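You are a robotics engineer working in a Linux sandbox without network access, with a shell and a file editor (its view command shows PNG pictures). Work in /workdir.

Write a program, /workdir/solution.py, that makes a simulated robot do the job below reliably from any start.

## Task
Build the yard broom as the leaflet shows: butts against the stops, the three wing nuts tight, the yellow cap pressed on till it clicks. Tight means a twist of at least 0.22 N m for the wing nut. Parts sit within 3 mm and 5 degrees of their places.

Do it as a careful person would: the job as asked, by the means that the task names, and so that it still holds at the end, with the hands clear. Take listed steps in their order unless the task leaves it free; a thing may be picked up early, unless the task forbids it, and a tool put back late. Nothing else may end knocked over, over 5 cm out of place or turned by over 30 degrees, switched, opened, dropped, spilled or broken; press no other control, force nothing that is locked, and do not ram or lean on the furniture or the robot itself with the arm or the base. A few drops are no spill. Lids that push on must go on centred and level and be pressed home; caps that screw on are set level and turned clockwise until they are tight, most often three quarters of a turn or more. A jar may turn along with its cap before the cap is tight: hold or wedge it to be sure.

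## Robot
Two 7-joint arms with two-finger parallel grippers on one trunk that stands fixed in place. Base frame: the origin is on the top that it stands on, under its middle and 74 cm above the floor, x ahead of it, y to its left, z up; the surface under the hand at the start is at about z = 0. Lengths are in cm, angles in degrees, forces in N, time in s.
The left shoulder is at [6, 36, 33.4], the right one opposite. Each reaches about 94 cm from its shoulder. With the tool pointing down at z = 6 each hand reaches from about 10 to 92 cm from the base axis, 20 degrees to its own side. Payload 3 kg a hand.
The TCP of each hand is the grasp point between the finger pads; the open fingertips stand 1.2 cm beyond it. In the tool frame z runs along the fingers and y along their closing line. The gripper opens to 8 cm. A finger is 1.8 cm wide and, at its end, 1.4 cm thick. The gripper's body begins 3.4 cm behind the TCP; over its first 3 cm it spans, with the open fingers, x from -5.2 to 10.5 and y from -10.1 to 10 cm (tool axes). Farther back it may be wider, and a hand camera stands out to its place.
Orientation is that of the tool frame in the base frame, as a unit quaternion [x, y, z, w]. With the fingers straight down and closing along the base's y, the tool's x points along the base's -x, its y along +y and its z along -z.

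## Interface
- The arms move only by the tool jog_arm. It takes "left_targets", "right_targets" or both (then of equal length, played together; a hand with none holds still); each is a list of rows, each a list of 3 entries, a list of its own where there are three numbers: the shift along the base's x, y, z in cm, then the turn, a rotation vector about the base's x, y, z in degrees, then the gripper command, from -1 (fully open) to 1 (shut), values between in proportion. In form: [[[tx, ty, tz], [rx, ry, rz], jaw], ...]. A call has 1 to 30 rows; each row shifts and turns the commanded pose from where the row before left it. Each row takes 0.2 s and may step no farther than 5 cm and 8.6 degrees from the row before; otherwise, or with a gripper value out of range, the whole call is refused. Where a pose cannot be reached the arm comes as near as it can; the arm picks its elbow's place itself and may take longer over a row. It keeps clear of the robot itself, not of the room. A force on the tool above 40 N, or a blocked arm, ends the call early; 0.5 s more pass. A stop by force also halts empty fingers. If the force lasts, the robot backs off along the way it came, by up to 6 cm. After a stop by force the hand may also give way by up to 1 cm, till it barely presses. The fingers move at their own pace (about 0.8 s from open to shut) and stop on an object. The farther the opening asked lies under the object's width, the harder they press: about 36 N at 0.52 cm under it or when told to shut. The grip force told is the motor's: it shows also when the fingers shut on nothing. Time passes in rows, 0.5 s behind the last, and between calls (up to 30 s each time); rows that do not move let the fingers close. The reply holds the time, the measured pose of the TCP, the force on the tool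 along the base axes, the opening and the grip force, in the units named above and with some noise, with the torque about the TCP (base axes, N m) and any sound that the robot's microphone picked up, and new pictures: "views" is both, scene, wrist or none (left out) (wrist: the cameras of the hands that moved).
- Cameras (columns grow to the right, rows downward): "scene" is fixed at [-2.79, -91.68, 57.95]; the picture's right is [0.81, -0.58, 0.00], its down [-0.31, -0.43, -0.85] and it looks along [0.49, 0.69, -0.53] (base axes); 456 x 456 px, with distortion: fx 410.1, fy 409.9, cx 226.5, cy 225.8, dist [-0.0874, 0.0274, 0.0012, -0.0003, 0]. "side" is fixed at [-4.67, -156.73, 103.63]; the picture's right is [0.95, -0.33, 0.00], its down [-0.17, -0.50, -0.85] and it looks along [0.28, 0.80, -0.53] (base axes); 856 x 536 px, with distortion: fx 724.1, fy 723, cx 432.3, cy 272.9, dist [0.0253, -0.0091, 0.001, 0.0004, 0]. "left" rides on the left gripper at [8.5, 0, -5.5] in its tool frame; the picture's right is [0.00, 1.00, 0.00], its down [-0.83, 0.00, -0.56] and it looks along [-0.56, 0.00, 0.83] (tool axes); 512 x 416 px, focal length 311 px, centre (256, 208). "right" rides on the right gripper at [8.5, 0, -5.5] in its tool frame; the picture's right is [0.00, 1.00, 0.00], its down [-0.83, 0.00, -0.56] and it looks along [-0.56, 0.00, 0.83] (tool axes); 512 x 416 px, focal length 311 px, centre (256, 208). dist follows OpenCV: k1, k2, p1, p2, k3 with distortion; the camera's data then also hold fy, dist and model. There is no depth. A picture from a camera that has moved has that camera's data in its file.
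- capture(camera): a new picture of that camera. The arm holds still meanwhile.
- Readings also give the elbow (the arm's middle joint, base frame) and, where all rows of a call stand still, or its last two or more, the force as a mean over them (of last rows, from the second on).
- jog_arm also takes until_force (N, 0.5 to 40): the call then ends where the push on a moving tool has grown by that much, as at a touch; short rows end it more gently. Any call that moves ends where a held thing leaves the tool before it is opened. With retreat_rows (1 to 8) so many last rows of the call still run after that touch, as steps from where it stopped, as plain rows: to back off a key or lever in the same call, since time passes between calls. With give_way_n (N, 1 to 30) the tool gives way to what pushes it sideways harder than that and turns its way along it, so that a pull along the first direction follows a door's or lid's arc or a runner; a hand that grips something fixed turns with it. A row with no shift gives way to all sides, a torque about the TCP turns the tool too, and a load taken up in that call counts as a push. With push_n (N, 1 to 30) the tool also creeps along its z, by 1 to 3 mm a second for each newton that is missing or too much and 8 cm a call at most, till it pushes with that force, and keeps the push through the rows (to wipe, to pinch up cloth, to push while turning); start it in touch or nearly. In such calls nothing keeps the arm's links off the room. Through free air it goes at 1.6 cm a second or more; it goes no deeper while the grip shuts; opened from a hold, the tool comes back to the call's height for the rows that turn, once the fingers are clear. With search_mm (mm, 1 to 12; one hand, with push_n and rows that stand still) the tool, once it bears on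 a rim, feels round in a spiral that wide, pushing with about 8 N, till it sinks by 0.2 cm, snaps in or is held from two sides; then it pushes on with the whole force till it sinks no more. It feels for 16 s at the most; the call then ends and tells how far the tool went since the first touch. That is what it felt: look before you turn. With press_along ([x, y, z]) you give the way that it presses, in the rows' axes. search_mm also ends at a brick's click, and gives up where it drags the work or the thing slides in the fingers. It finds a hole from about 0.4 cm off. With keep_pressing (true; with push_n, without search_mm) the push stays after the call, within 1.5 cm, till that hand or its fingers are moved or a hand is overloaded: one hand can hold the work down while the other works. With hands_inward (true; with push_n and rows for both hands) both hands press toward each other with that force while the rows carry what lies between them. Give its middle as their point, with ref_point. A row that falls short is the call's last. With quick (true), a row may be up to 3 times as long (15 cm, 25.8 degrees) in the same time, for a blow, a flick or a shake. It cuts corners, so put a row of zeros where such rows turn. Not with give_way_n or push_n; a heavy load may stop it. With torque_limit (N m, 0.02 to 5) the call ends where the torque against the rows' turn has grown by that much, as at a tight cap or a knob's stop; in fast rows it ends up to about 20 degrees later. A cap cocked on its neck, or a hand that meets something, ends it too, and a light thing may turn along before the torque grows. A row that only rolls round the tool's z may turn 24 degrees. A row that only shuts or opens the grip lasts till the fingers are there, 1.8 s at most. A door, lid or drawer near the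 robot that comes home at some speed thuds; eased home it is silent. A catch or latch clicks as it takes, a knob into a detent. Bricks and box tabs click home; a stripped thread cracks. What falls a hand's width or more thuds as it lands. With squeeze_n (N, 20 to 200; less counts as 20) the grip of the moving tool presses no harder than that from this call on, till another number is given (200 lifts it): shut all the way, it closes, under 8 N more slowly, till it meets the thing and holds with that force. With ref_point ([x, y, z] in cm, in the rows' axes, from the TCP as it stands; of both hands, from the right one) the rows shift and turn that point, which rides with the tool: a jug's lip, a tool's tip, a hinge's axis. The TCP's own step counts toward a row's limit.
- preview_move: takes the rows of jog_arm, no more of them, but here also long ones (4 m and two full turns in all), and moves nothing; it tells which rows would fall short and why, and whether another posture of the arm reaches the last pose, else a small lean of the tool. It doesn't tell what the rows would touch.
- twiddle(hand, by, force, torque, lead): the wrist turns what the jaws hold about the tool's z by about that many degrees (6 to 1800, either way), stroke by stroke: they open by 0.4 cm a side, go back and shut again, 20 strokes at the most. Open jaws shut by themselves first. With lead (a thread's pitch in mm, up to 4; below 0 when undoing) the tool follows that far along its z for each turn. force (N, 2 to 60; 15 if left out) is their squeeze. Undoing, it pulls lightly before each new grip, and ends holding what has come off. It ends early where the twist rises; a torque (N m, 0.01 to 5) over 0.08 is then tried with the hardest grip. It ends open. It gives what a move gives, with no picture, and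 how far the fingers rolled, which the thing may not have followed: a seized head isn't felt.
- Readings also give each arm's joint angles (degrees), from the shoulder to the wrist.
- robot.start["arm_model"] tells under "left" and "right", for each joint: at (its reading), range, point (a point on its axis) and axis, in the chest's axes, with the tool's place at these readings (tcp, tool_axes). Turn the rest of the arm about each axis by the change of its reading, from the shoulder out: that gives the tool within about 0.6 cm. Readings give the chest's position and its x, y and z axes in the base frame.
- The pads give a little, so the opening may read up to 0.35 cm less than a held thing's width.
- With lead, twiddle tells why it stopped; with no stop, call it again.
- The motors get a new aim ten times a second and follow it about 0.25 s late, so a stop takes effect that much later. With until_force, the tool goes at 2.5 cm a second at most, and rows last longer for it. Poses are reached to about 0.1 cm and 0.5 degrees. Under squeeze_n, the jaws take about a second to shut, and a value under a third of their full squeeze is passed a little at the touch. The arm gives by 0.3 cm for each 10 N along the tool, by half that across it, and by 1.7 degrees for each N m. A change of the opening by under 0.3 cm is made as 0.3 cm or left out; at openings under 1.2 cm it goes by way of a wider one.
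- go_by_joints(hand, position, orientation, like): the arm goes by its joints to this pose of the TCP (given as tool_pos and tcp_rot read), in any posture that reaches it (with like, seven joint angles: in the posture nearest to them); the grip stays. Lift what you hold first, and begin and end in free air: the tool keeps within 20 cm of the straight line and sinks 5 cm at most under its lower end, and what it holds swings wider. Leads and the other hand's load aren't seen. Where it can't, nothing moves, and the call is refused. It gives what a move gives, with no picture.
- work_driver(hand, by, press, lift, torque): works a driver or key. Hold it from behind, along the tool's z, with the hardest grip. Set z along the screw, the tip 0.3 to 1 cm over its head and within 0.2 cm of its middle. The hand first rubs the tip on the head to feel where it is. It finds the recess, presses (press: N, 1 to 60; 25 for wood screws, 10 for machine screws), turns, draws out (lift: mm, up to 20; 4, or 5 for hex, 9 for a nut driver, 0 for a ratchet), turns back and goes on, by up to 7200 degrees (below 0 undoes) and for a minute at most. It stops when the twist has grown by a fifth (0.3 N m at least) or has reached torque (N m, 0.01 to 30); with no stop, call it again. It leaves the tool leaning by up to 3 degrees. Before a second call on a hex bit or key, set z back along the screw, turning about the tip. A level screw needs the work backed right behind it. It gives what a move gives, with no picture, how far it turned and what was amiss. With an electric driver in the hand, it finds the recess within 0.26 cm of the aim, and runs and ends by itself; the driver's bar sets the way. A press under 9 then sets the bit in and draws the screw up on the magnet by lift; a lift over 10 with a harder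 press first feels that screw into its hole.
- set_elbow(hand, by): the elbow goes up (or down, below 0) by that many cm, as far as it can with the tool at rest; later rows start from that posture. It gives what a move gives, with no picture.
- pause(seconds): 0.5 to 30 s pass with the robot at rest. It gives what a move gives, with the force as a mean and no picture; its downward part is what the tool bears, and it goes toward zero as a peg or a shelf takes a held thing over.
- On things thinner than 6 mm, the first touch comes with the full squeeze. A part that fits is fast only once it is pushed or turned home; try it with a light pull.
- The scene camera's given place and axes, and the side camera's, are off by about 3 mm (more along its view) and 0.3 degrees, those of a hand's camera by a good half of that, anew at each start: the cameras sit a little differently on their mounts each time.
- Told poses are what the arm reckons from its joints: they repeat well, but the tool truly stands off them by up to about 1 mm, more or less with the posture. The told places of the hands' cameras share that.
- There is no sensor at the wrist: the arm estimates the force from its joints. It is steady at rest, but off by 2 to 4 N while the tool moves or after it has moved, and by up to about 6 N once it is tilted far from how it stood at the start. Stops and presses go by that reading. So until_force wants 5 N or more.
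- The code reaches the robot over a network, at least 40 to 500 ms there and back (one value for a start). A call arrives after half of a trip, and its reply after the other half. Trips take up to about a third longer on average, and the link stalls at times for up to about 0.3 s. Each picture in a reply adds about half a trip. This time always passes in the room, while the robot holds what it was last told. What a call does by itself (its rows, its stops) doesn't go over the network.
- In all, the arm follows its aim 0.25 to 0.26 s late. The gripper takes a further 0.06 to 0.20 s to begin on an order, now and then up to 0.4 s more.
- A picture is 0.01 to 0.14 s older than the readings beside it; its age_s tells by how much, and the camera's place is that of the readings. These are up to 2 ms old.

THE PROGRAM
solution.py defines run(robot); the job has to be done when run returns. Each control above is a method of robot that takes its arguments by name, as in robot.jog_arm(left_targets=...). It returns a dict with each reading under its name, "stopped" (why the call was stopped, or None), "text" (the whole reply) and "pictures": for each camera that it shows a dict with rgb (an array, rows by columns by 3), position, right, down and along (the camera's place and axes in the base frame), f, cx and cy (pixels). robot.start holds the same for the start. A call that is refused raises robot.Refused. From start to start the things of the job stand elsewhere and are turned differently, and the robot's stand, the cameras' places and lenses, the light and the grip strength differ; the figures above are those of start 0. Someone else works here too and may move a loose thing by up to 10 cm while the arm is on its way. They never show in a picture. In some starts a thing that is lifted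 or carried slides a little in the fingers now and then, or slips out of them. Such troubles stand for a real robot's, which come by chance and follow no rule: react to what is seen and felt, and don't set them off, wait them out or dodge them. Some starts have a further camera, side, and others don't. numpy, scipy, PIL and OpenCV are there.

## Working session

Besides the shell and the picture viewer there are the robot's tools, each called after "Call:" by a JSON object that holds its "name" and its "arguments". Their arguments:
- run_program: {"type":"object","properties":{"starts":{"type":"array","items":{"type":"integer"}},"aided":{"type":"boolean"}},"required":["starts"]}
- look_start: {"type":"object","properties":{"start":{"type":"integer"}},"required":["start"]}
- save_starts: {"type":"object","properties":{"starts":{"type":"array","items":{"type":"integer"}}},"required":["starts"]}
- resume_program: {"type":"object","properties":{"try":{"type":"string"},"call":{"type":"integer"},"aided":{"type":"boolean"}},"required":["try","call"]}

Start 0 reads:
clock: 0.0
left_tool_pos: [60.19, 10.25, 28.85]
left_tcp_rot: [0.0, 1.0, 0.0, 0.0]
left_wrist_force: [0.0, 0.0, 0.0]
left_moment: [0.0, 0.0, 0.0]
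left_width: 8.0
left_grip_force: 0.0
left_joint angles: [21.6, 11.2, 4.1, 110.7, -0.9, 58.2, 26.1]
left_elbow: [18.98, 30.21, 62.79]
right_tool_pos: [55.89, -31.35, 25.1]
right_tcp_rot: [0.0, 1.0, 0.0, 0.0]
right_wrist_force: [0.0, 0.0, 0.0]
right_moment: [0.0, 0.0, 0.0]
right_width: 8.0
right_grip_force: 0.0
right_joint angles: [4.5, -1.9, 0.8, 133.7, 0.0, 48.2, 5.3]
right_elbow: [13.2, -35.29, 65.3]
chest position: [0.0, 0.01, 33.4]
chest axes: [[1.0, 0.0, 0.0], [0.0, 1.0, 0.0], [0.0, 0.0, 1.0]]
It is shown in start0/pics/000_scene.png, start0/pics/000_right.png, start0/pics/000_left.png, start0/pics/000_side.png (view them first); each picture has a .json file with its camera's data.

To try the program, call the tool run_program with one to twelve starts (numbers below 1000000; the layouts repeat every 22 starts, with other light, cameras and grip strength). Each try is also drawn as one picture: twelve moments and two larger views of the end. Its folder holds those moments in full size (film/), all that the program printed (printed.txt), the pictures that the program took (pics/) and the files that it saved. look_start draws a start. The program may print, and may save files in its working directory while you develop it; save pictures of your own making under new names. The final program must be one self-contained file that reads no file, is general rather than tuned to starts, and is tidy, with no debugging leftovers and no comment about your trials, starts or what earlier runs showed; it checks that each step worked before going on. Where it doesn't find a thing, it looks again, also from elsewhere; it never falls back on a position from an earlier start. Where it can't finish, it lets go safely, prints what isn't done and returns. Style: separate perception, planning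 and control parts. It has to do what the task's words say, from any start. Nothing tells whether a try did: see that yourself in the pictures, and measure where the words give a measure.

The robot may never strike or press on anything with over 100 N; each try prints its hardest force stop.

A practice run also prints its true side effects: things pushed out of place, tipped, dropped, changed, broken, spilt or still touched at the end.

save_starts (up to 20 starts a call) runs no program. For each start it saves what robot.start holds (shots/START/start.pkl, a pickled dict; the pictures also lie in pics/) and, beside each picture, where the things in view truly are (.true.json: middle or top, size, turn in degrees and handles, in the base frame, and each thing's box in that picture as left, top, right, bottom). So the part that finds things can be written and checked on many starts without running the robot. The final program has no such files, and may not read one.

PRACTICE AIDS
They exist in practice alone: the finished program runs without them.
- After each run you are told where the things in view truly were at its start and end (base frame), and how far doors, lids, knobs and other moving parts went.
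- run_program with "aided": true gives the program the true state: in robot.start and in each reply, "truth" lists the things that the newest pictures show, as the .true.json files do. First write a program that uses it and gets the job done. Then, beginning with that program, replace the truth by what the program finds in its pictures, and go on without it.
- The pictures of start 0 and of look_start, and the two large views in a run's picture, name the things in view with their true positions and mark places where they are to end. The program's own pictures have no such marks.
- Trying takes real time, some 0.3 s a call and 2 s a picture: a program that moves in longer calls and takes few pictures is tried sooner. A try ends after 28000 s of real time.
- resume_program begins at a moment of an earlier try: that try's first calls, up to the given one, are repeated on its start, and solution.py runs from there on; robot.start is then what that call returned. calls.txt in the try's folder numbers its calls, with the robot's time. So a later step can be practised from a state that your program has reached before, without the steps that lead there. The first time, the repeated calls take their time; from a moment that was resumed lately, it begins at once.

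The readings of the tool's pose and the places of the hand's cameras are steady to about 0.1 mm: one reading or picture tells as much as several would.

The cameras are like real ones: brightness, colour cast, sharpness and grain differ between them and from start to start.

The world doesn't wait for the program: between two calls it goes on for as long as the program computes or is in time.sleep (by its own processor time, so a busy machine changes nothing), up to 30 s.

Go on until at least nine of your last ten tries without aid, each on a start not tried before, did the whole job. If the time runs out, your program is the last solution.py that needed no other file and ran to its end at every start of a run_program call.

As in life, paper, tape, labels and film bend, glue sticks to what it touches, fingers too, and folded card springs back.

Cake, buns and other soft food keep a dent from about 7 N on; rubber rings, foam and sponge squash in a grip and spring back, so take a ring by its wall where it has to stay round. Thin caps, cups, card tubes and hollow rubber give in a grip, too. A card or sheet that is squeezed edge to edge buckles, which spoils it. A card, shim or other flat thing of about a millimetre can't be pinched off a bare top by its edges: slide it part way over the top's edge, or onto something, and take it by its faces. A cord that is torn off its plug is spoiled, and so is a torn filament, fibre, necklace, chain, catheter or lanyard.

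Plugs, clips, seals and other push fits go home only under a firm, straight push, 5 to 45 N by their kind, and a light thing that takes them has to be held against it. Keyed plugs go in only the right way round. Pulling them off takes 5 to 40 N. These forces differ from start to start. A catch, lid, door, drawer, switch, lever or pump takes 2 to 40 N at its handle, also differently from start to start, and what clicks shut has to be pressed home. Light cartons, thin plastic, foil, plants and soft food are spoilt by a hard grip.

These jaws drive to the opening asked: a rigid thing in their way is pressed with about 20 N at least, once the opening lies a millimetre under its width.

```bash
cd /workdir; ls -laR . | head -60; for f in start0/pics/*.json; do echo $f; cat $f; echo; done; nproc; free -g; python3 -c "import cv2, numpy, scipy; print(cv2.__version__, numpy.__version__, scipy.__version__)"; pip list 2>/dev/null
```

```text
.:
total 16
drwxr-xr-x  4 agent agent 4096 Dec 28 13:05 .
drwxr-xr-x 22 root  root  4096 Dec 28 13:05 ..
drwxr-xr-x  2 agent agent 4096 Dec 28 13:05 pics
drwxr-xr-x  3 agent agent 4096 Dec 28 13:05 start0

./pics:
total 8
drwxr-xr-x 2 agent agent 4096 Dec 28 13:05 .
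drwxr-xr-x 4 agent agent 4096 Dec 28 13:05 ..

./start0:
total 12
drwxr-xr-x 3 agent agent 4096 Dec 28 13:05 .
drwxr-xr-x 4 agent agent 4096 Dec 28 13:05 ..
drwxr-xr-x 2 agent agent 4096 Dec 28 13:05 pics

./start0/pics:
total 1356
drwxr-xr-x 2 agent agent   4096 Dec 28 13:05 .
drwxr-xr-x 3 agent agent   4096 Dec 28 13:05 ..
-rw-r--r-- 1 agent agent    190 Jan  1  1970 000_left.json
-rw-r--r-- 1 agent agent 248228 Jan  1  1970 000_left.png
-rw-r--r-- 1 agent agent    190 Jan  1  1970 000_right.json
-rw-r--r-- 1 agent agent 287971 Jan  1  1970 000_right.png
-rw-r--r-- 1 agent agent    275 Jan  1  1970 000_scene.json
-rw-r--r-- 1 agent agent 276359 Jan  1  1970 000_scene.png
-rw-r--r-- 1 agent agent    269 Jan  1  1970 000_side.json
-rw-r--r-- 1 agent agent 543968 Jan  1  1970 000_side.png
start0/pics/000_left.json
{"position": [51.74, 10.33, 34.35], "right": [-0.0016, 1.0, 0.0002], "down": [0.827, 0.0012, 0.5623], "along": [0.5623, 0.0011, -0.827], "f": 311.0, "cx": 256.0, "cy": 208.0, "age_s": 0.019}
start0/pics/000_right.json
{"position": [47.41, -31.38, 30.58], "right": [-0.0022, 1.0, 0.0], "down": [0.8269, 0.0018, 0.5623], "along": [0.5623, 0.0013, -0.8269], "f": 311.0, "cx": 256.0, "cy": 208.0, "age_s": 0.041}
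start0/pics/000_scene.json
{"position": [-2.79, -91.68, 57.95], "right": [0.8137, -0.5813, 0.0], "down": [-0.3103, -0.4343, -0.8456], "along": [0.4916, 0.6881, -0.5337], "f": 410.1, "cx": 226.5, "cy": 225.8, "fy": 409.9, "dist": [-0.0874, 0.0274, 0.0012, -0.0003, 0], "model": "radial", "age_s": 0.043}
start0/pics/000_side.json
{"position": [-4.67, -156.73, 103.63], "right": [0.9457, -0.325, 0.0], "down": [-0.1733, -0.5043, -0.846], "along": [0.275, 0.8, -0.5332], "f": 724.1, "cx": 432.3, "cy": 272.9, "fy": 723.0, "dist": [0.0253, -0.0091, 0.001, 0.0004, 0], "model": "radial", "age_s": 0.072}
2
               total        used        free      shared  buff/cache   available
Mem:               3           0           3           0           0           3
Swap:              0           0           0
4.12.0 2.3.5 1.16.1
```

View /workdir/start0/pics/000_scene.png

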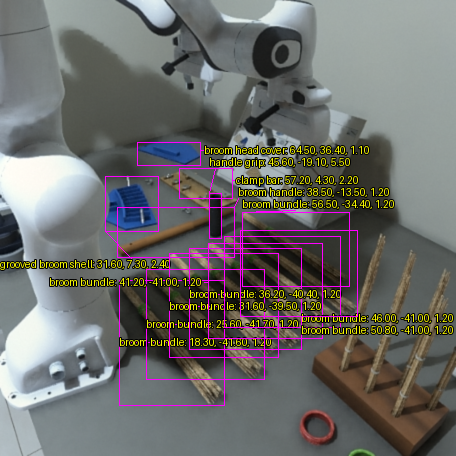

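View /workdir/start0/pics/000_right.png

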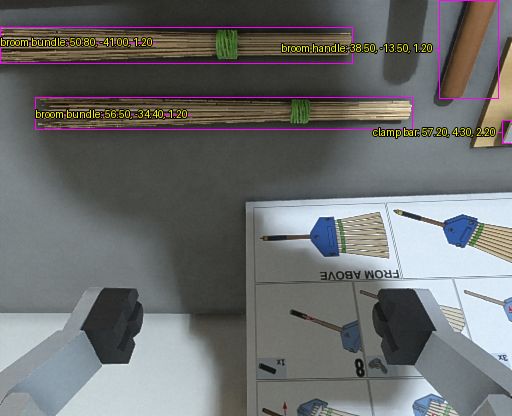

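View /workdir/start0/pics/000_left.png

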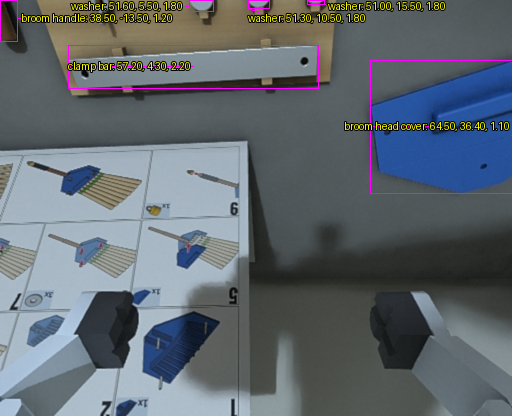

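View /workdir/start0/pics/000_side.png

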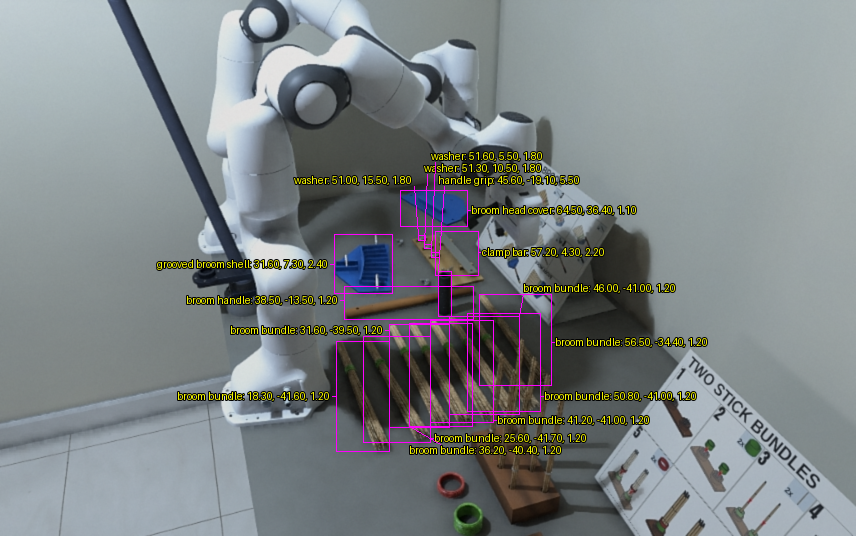

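Call:
{"name": "save_starts", "arguments": {"starts": [0,1,2,3,4,5,6,7,8,9,10,11,12,13,14,15,16,17,18,19]}}

```text
shots/0: start.pkl, pics/000_scene.true.json, pics/000_right.true.json, pics/000_left.true.json, pics/000_side.true.json
shots/1: start.pkl, pics/000_scene.true.json, pics/000_right.true.json, pics/000_left.true.json, pics/000_side.true.json
shots/2: start.pkl, pics/000_scene.true.json, pics/000_right.true.json, pics/000_left.true.json, pics/000_side.true.json
shots/3: start.pkl, pics/000_scene.true.json, pics/000_right.true.json, pics/000_left.true.json, pics/000_side.true.json
shots/4: start.pkl, pics/000_scene.true.json, pics/000_right.true.json, pics/000_left.true.json, pics/000_side.true.json
shots/5: start.pkl, pics/000_scene.true.json, pics/000_right.true.json, pics/000_left.true.json, pics/000_side.true.json
shots/6: start.pkl, pics/000_scene.true.json, pics/000_right.true.json, pics/000_left.true.json, pics/000_side.true.json
shots/7: start.pkl, pics/000_scene.true.json, pics/000_right.true.json, pics/000_left.true.json, pics/000_side.true.json
shots/8: start.pkl, pics/000_scene.true.json, pics/000_right.true.json, pics/000_left.true.json, pics/000_side.true.json
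shots/9: start.pkl, pics/000_scene.true.json, pics/000_right.true.json, pics/000_left.true.json, pics/000_side.true.json
shots/10: start.pkl, pics/000_scene.true.json, pics/000_right.true.json, pics/000_left.true.json, pics/000_side.true.json
shots/11: start.pkl, pics/000_scene.true.json, pics/000_right.true.json, pics/000_left.true.json, pics/000_side.true.json
shots/12: start.pkl, pics/000_scene.true.json, pics/000_right.true.json, pics/000_left.true.json, pics/000_side.true.json
shots/13: start.pkl, pics/000_scene.true.json, pics/000_right.true.json, pics/000_left.true.json, pics/000_side.true.json
shots/14: start.pkl, pics/000_scene.true.json, pics/000_right.true.json, pics/000_left.true.json, pics/000_side.true.json
shots/15: start.pkl, pics/000_scene.true.json, pics/000_right.true.json, pics/000_left.true.json, pics/000_side.true.json
shots/16: start.pkl, pics/000_scene.true.json, pics/000_right.true.json, pics/000_left.true.json, pics/000_side.true.json
shots/17: start.pkl, pics/000_scene.true.json, pics/000_right.true.json, pics/000_left.true.json, pics/000_side.true.json
shots/18: start.pkl, pics/000_scene.true.json, pics/000_right.true.json, pics/000_left.true.json, pics/000_side.true.json
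shots/19: start.pkl, pics/000_scene.true.json, pics/000_right.true.json, pics/000_left.true.json, pics/000_side.true.json
```

Call:
{"name": "save_starts", "arguments": {"starts": [20,21,22,23]}}

```text
shots/20: start.pkl, pics/000_scene.true.json, pics/000_right.true.json, pics/000_left.true.json, pics/000_side.true.json
shots/21: start.pkl, pics/000_scene.true.json, pics/000_right.true.json, pics/000_left.true.json, pics/000_side.true.json
shots/22: start.pkl, pics/000_scene.true.json, pics/000_right.true.json, pics/000_left.true.json, pics/000_side.true.json
shots/23: start.pkl, pics/000_scene.true.json, pics/000_right.true.json, pics/000_left.true.json, pics/000_side.true.json
```

```bash
cd /workdir; ls -R shots/0; cat shots/0/pics/000_side.true.json; python3 -c "
import pickle
d=pickle.load(open('shots/0/start.pkl','rb'))
for k,v in d.items():
    if k=='pictures':
        for c,p in v.items(): print(c,{a:(b if a!='rgb' else b.shape) for a,b in p.items()})
    else: print(k,':',v)
"
```

```text
shots/0:
pics
start.pkl

shots/0/pics:
000_left.json
000_left.png
000_left.true.json
000_right.json
000_right.png
000_right.true.json
000_scene.json
000_scene.png
000_scene.true.json
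000_side.json
000_side.png
000_side.true.json
{"time_s": 0.0, "things": [{"name": "grooved broom shell", "centre": [31.6, 7.3, 2.4], "size": [14.8, 24.0, 4.8], "yaw": 165.0, "tilt": 0, "foot_top_z": [0.0, 4.8], "box": [334, 234, 392, 293]}, {"name": "broom bundle", "centre": [18.3, -41.6, 1.2], "size": [3.0, 3.0, 35.0], "yaw": -89.0, "tilt": 89, "foot_top_z": [-0.6, 3.0], "box": [336, 341, 389, 451]}, {"name": "broom bundle", "centre": [25.6, -41.7, 1.2], "size": [3.0, 3.0, 35.0], "yaw": -86.0, "tilt": 89, "foot_top_z": [-0.6, 3.0], "box": [363, 336, 430, 442]}, {"name": "broom bundle", "centre": [31.6, -39.5, 1.2], "size": [3.0, 3.0, 35.0], "yaw": -90.0, "tilt": 89, "foot_top_z": [-0.6, 3.0], "box": [389, 324, 449, 427]}, {"name": "broom bundle", "centre": [36.2, -40.4, 1.2], "size": [3.0, 3.0, 35.0], "yaw": -90.0, "tilt": 89, "foot_top_z": [-0.6, 3.0], "box": [409, 323, 472, 426]}, {"name": "broom bundle", "centre": [41.2, -41.0, 1.2], "size": [3.0, 3.0, 35.0], "yaw": -90.0, "tilt": 89, "foot_top_z": [-0.6, 3.0], "box": [430, 320, 493, 422]}, {"name": "broom bundle", "centre": [46.0, -41.0, 1.2], "size": [3.0, 3.0, 35.0], "yaw": -90.0, "tilt": 89, "foot_top_z": [-0.6, 3.0], "box": [449, 316, 519, 414]}, {"name": "broom bundle", "centre": [50.8, -41.0, 1.2], "size": [3.0, 3.0, 35.0], "yaw": -90.0, "tilt": 89, "foot_top_z": [-0.6, 3.0], "box": [467, 313, 540, 411]}, {"name": "broom bundle", "centre": [56.5, -34.4, 1.2], "size": [3.0, 3.0, 35.0], "yaw": -90.0, "tilt": 89, "foot_top_z": [-0.6, 3.0], "box": [479, 294, 551, 385]}, {"name": "broom handle", "centre": [38.5, -13.5, 1.2], "size": [2.4, 2.4, 33.0], "yaw": -180.0, "tilt": 90, "foot_top_z": [0.0, 2.4], "box": [344, 286, 473, 319]}, {"name": "handle grip", "centre": [45.6, -19.1, 5.5], "size": [2.9, 2.9, 11.0], "yaw":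 -115.0, "tilt": 0, "foot_top_z": [0.0, 11.0], "box": [438, 271, 451, 316]}, {"name": "clamp bar", "centre": [57.2, 4.3, 2.2], "size": [2.6, 23.6, 0.3], "yaw": 3.0, "tilt": 0, "foot_top_z": [2.0, 2.3], "box": [435, 231, 478, 275]}, {"name": "broom head cover", "centre": [64.5, 36.4, 1.1], "size": [14.8, 24.0, 2.2], "yaw": 19.0, "tilt": 0, "foot_top_z": [0.0, 2.2], "box": [400, 190, 467, 226]}, {"name": "washer", "centre": [51.0, 15.5, 1.8], "size": [2.0, 2.0, 0.2], "yaw": 93.0, "tilt": 0, "foot_top_z": [1.7, 1.9], "box": [418, 235, 425, 240]}, {"name": "washer", "centre": [51.3, 10.5, 1.8], "size": [2.0, 2.0, 0.2], "yaw": 93.0, "tilt": 0, "foot_top_z": [1.7, 1.9], "box": [424, 244, 431, 248]}, {"name": "washer", "centre": [51.6, 5.5, 1.8], "size": [2.0, 2.0, 0.2], "yaw": 93.0, "tilt": 0, "foot_top_z": [1.7, 1.9], "box": [431, 252, 439, 257]}]}stopped : None
text : clock: 0.0
left_tool_pos: [60.19, 10.25, 28.85]
left_tcp_rot: [0.0, 1.0, 0.0, 0.0]
left_wrist_force: [0.0, 0.0, 0.0]
left_moment: [0.0, 0.0, 0.0]
left_width: 8.0
left_grip_force: 0.0
left_joint angles: [21.6, 11.2, 4.1, 110.7, -0.9, 58.2, 26.1]
left_elbow: [18.98, 30.21, 62.79]
right_tool_pos: [55.89, -31.35, 25.1]
right_tcp_rot: [0.0, 1.0, 0.0, 0.0]
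right_wrist_force: [0.0, 0.0, 0.0]
right_moment: [0.0, 0.0, 0.0]
right_width: 8.0
right_grip_force: 0.0
right_joint angles: [4.5, -1.9, 0.8, 133.7, 0.0, 48.2, 5.3]
right_elbow: [13.2, -35.29, 65.3]
chest position: [0.0, 0.01, 33.4]
chest axes: [[1.0, 0.0, 0.0], [0.0, 1.0, 0.0], [0.0, 0.0, 1.0]]
clock : 0.0
left_tool_pos : [60.19, 10.25, 28.85]
left_tcp_rot : [0.0, 1.0, 0.0, 0.0]
left_wrist_force : [0.0, 0.0, 0.0]
left_moment : [0.0, 0.0, 0.0]
left_width : 8.0
left_grip_force : 0.0
left_joint angles : [21.6, 11.2, 4.1, 110.7, -0.9, 58.2, 26.1]
left_elbow : [18.98, 30.21, 62.79]
right_tool_pos : [55.89, -31.35, 25.1]
right_tcp_rot : [0.0, 1.0, 0.0, 0.0]
right_wrist_force : [0.0, 0.0, 0.0]
right_moment : [0.0, 0.0, 0.0]
right_width : 8.0
right_grip_force : 0.0
right_joint angles : [4.5, -1.9, 0.8, 133.7, 0.0, 48.2, 5.3]
right_elbow : [13.2, -35.29, 65.3]
chest position : [0.0, 0.01, 33.4]
chest axes : [[1.0, 0.0, 0.0], [0.0, 1.0, 0.0], [0.0, 0.0, 1.0]]
scene {'position': array([ -2.79, -91.68,  57.95]), 'right': array([ 0.8137, -0.5813,  0.    ]), 'down': array([-0.3103, -0.4343, -0.8456]), 'along': array([ 0.4916,  0.6881, -0.5337]), 'f': 410.1, 'cx': 226.5, 'cy': 225.8, 'fy': 409.9, 'dist': array([-0.0874,  0.0274,  0.0012, -0.0003,  0.    ]), 'model': 'radial', 'age_s': 0.043, 'rgb': (456, 456, 3)}
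right {'position': array([ 47.41, -31.38,  30.58]), 'right': array([-0.0022,  1.    ,  0.    ]), 'down': array([0.8269, 0.0018, 0.5623]), 'along': array([ 0.5623,  0.0013, -0.8269]), 'f': 311.0, 'cx': 256.0, 'cy': 208.0, 'age_s': 0.041, 'rgb': (416, 512, 3)}
left {'position': array([51.74, 10.33, 34.35]), 'right': array([-1.6e-03,  1.0e+00,  2.0e-04]), 'down': array([0.827 , 0.0012, 0.5623]), 'along': array([ 0.5623,  0.0011, -0.827 ]), 'f': 311.0, 'cx': 256.0, 'cy': 208.0, 'age_s': 0.019, 'rgb': (416, 512, 3)}
side {'position': array([  -4.67, -156.73,  103.63]), 'right': array([ 0.9457, -0.325 ,  0.    ]), 'down': array([-0.1733, -0.5043, -0.846 ]), 'along': array([ 0.275 ,  0.8   , -0.5332]), 'f': 724.1, 'cx': 432.3, 'cy': 272.9, 'fy': 723.0, 'dist': array([ 0.0253, -0.0091,  0.001 ,  0.0004,  0.    ]), 'model': 'radial', 'age_s': 0.072, 'rgb': (536, 856, 3)}
arm_model : {'left': {'at': [21.58, 11.19, 4.06, 110.67, -0.93, 58.15, 26.06], 'range': [[-164.0, 164.0], [-99.0, 99.0], [-164.0, 164.0], [6.0, 174.0], [-164.0, 164.0], [-33.0, 179.0], [-209.0, 119.0]], 'point': [[6.0, 36.0, 0.0], [6.0, 36.0, 0.0], [11.7, 33.74, 31.0], [18.99, 30.23, 29.41], [52.27, 14.11, 16.16], [52.27, 14.11, 16.16], [60.18, 10.25, 5.46]], 'axis': [[0.0, 0.0, -1.0], [0.3679, 0.9299, 0.0], [-0.1805, 0.0714, -0.981], [0.4315, 0.902, -0.0137], [-0.7633, 0.3732, 0.5274], [0.4393, 0.8984, 0.0001], [-0.0003, 0.0, 1.0]], 'slides': [False, False, False, False, False, False, False], 'tcp': [60.18, 10.25, -4.54], 'tool_axes': [[-1.0, 0.0, -0.0003], [0.0, 1.0, 0.0], [0.0003, 0.0, -1.0]]}, 'right': {'at': [4.51, -1.92, 0.84, 133.71, 0.04, 48.19, 5.3], 'range': [[-164.0, 164.0], [-99.0, 99.0], [-164.0, 164.0], [6.0, 174.0], [-164.0, 164.0], [-33.0, 179.0], [-209.0, 119.0]], 'point': [[6.0, -36.0, 0.0], [6.0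, -36.0, 0.0], [4.95, -36.08, 31.59], [13.16, -35.31, 31.86], [47.13, -32.15, 12.42], [47.13, -32.15, 12.42], [55.9, -31.33, 1.72]], 'axis': [[0.0, 0.0, 1.0], [-0.0786, 0.9969, 0.0], [-0.0334, -0.0026, 0.9994], [-0.0932, 0.9957, -0.0005], [0.7423, 0.0691, -0.6665], [-0.0927, 0.9957, 0.0], [0.0002, 0.0, -1.0]], 'slides': [False, False, False, False, False, False, False], 'tcp': [55.9, -31.33, -8.28], 'tool_axes': [[-1.0, -0.0004, -0.0002], [-0.0004, 1.0, 0.0], [0.0002, 0.0, -1.0]]}}
```

```bash
cd /workdir; mkdir -p tmp; cat > montage.py <<'E'
import sys, pickle, numpy as np, cv2, json
def load(s): return pickle.load(open(f'shots/{s}/start.pkl','rb'))
def mont(ims, cols, out):
    h=max(i.shape[0] for i in ims); w=max(i.shape[1] for i in ims)
    rows=(len(ims)+cols-1)//cols
    M=np.zeros((rows*h,cols*w,3),np.uint8)
    for k,i in enumerate(ims):
        r,c=divmod(k,cols); M[r*h:r*h+i.shape[0],c*w:c*w+i.shape[1]]=i
    cv2.imwrite(out,M[...,::-1])
if __name__=='__main__':
    for s in range(24):
        d=load(s)
        print(s,[k for k in d if k in('scene','side','left','right','pictures')], d['left_tool_pos'], d['right_tool_pos'], d['scene']['position'])
    mont([load(s)['scene']['rgb'] for s in range(12)],4,'tmp/m1.png')
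    mont([load(s)['scene']['rgb'] for s in range(12,24)],4,'tmp/m2.png')
E
python3 montage.py
```

```text
Traceback (most recent call last):
  File "/workdir/montage.py", line 13, in <module>
    print(s,[k for k in d if k in('scene','side','left','right','pictures')], d['left_tool_pos'], d['right_tool_pos'], d['scene']['position'])
                                                                                                                       ~^^^^^^^^^
KeyError: 'scene'
```

View /workdir/tmp/m1.png

```text
The path /workdir/tmp/m1.png does not exist. Please provide a valid path.
```

```bash
cd /workdir; sed -i "s/d\['scene'\]/d['pictures']['scene']/; s/load(s)\['scene'\]/load(s)['pictures']['scene']/g; s/\[k for k in d if k in('scene','side','left','right','pictures')\]/list(d['pictures'])/" montage.py; python3 montage.py
```

```text
0 ['scene', 'right', 'left', 'side'] [60.19, 10.25, 28.85] [55.89, -31.35, 25.1] [ -2.79 -91.68  57.95]
1 ['scene', 'right', 'left', 'side'] [41.8, 52.61, 31.66] [55.53, 7.05, 31.57] [ 19.37 -63.46  53.7 ]
2 ['scene', 'right', 'left', 'side'] [47.22, 43.44, 34.7] [62.8, -5.33, 30.96] [ 69.14 -78.34  49.24]
3 ['scene', 'right', 'left', 'side'] [33.06, 49.61, 31.1] [59.83, 6.21, 25.92] [-33.62 -52.78  36.02]
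4 ['scene', 'right', 'left', 'side'] [38.79, 37.33, 23.6] [54.58, -2.26, 26.24] [ 18.2  -71.91  47.04]
5 ['scene', 'right', 'left', 'side'] [55.27, 42.5, 31.47] [64.62, -12.52, 31.93] [ 10.93 -88.06  40.73]
6 ['scene', 'right', 'left', 'side'] [56.75, 10.37, 28.61] [48.77, -36.01, 29.27] [ -5.82 -98.27  40.  ]
7 ['scene', 'right', 'left', 'side'] [64.65, 19.59, 23.74] [53.7, -19.52, 25.15] [  71.49 -131.74   50.46]
8 ['scene', 'right', 'left', 'side'] [36.82, 43.05, 29.55] [48.53, 1.47, 25.7] [  6.46 -68.85  50.57]
9 ['scene', 'right', 'left', 'side'] [37.63, 52.95, 26.44] [62.73, 9.12, 25.11] [ 48.16 -73.76  58.75]
10 ['scene', 'right', 'left', 'side'] [52.05, 22.68, 32.06] [63.37, -25.1, 32.65] [ 31.33 -91.08  59.75]
11 ['scene', 'right', 'left', 'side'] [53.27, 7.51, 32.5] [55.9, -33.15, 34.43] [   5.81 -100.25   41.45]
12 ['scene', 'right', 'left', 'side'] [56.68, 9.01, 28.75] [57.92, -36.38, 28.37] [  6.75 -99.11  58.17]
13 ['scene', 'right', 'left', 'side'] [41.95, 45.87, 34.66] [54.37, -0.14, 32.77] [  45.9  -149.51   58.9 ]
14 ['scene', 'right', 'left', 'side'] [45.12, 47.8, 34.68] [67.58, -1.53, 24.45] [ 62.75 -76.3   34.16]
15 ['scene', 'right', 'left', 'side'] [53.41, 19.4, 31.89] [57.01, -28.29, 31.42] [ 65.61 -92.28  37.96]
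16 ['scene', 'right', 'left', 'side'] [42.94, 50.8, 34.21] [48.08, 6.59, 25.19] [ 59.9  -59.05  57.27]
17 ['scene', 'right', 'left', 'side'] [34.43, 53.19, 26.18] [55.75, 5.09, 29.47] [ 30.86 -73.02  48.04]
18 ['scene', 'right', 'left', 'side'] [38.12, 57.76, 28.46] [59.07, 11.26, 29.53] [-30.07 -39.14  52.29]
19 ['scene', 'right', 'left', 'side'] [41.71, 52.67, 29.85] [55.57, 7.11, 34.26] [ 55.74 -74.58  41.82]
20 ['scene', 'right', 'left', 'side'] [39.42, 54.35, 31.33] [47.85, 8.11, 27.09] [ 59.58 -59.31  55.35]
21 ['scene', 'right', 'left', 'side'] [40.22, 55.46, 29.81] [55.79, 4.75, 29.79] [ 45.76 -77.56  46.09]
22 ['scene', 'right', 'left', 'side'] [55.19, 9.36, 24.43] [48.72, -33.72, 33.57] [  -7.09 -132.08   51.67]
23 ['scene', 'right', 'left', 'side'] [47.37, 50.35, 34.71] [48.44, 3.11, 32.93] [-36.6  -38.63  33.72]
```

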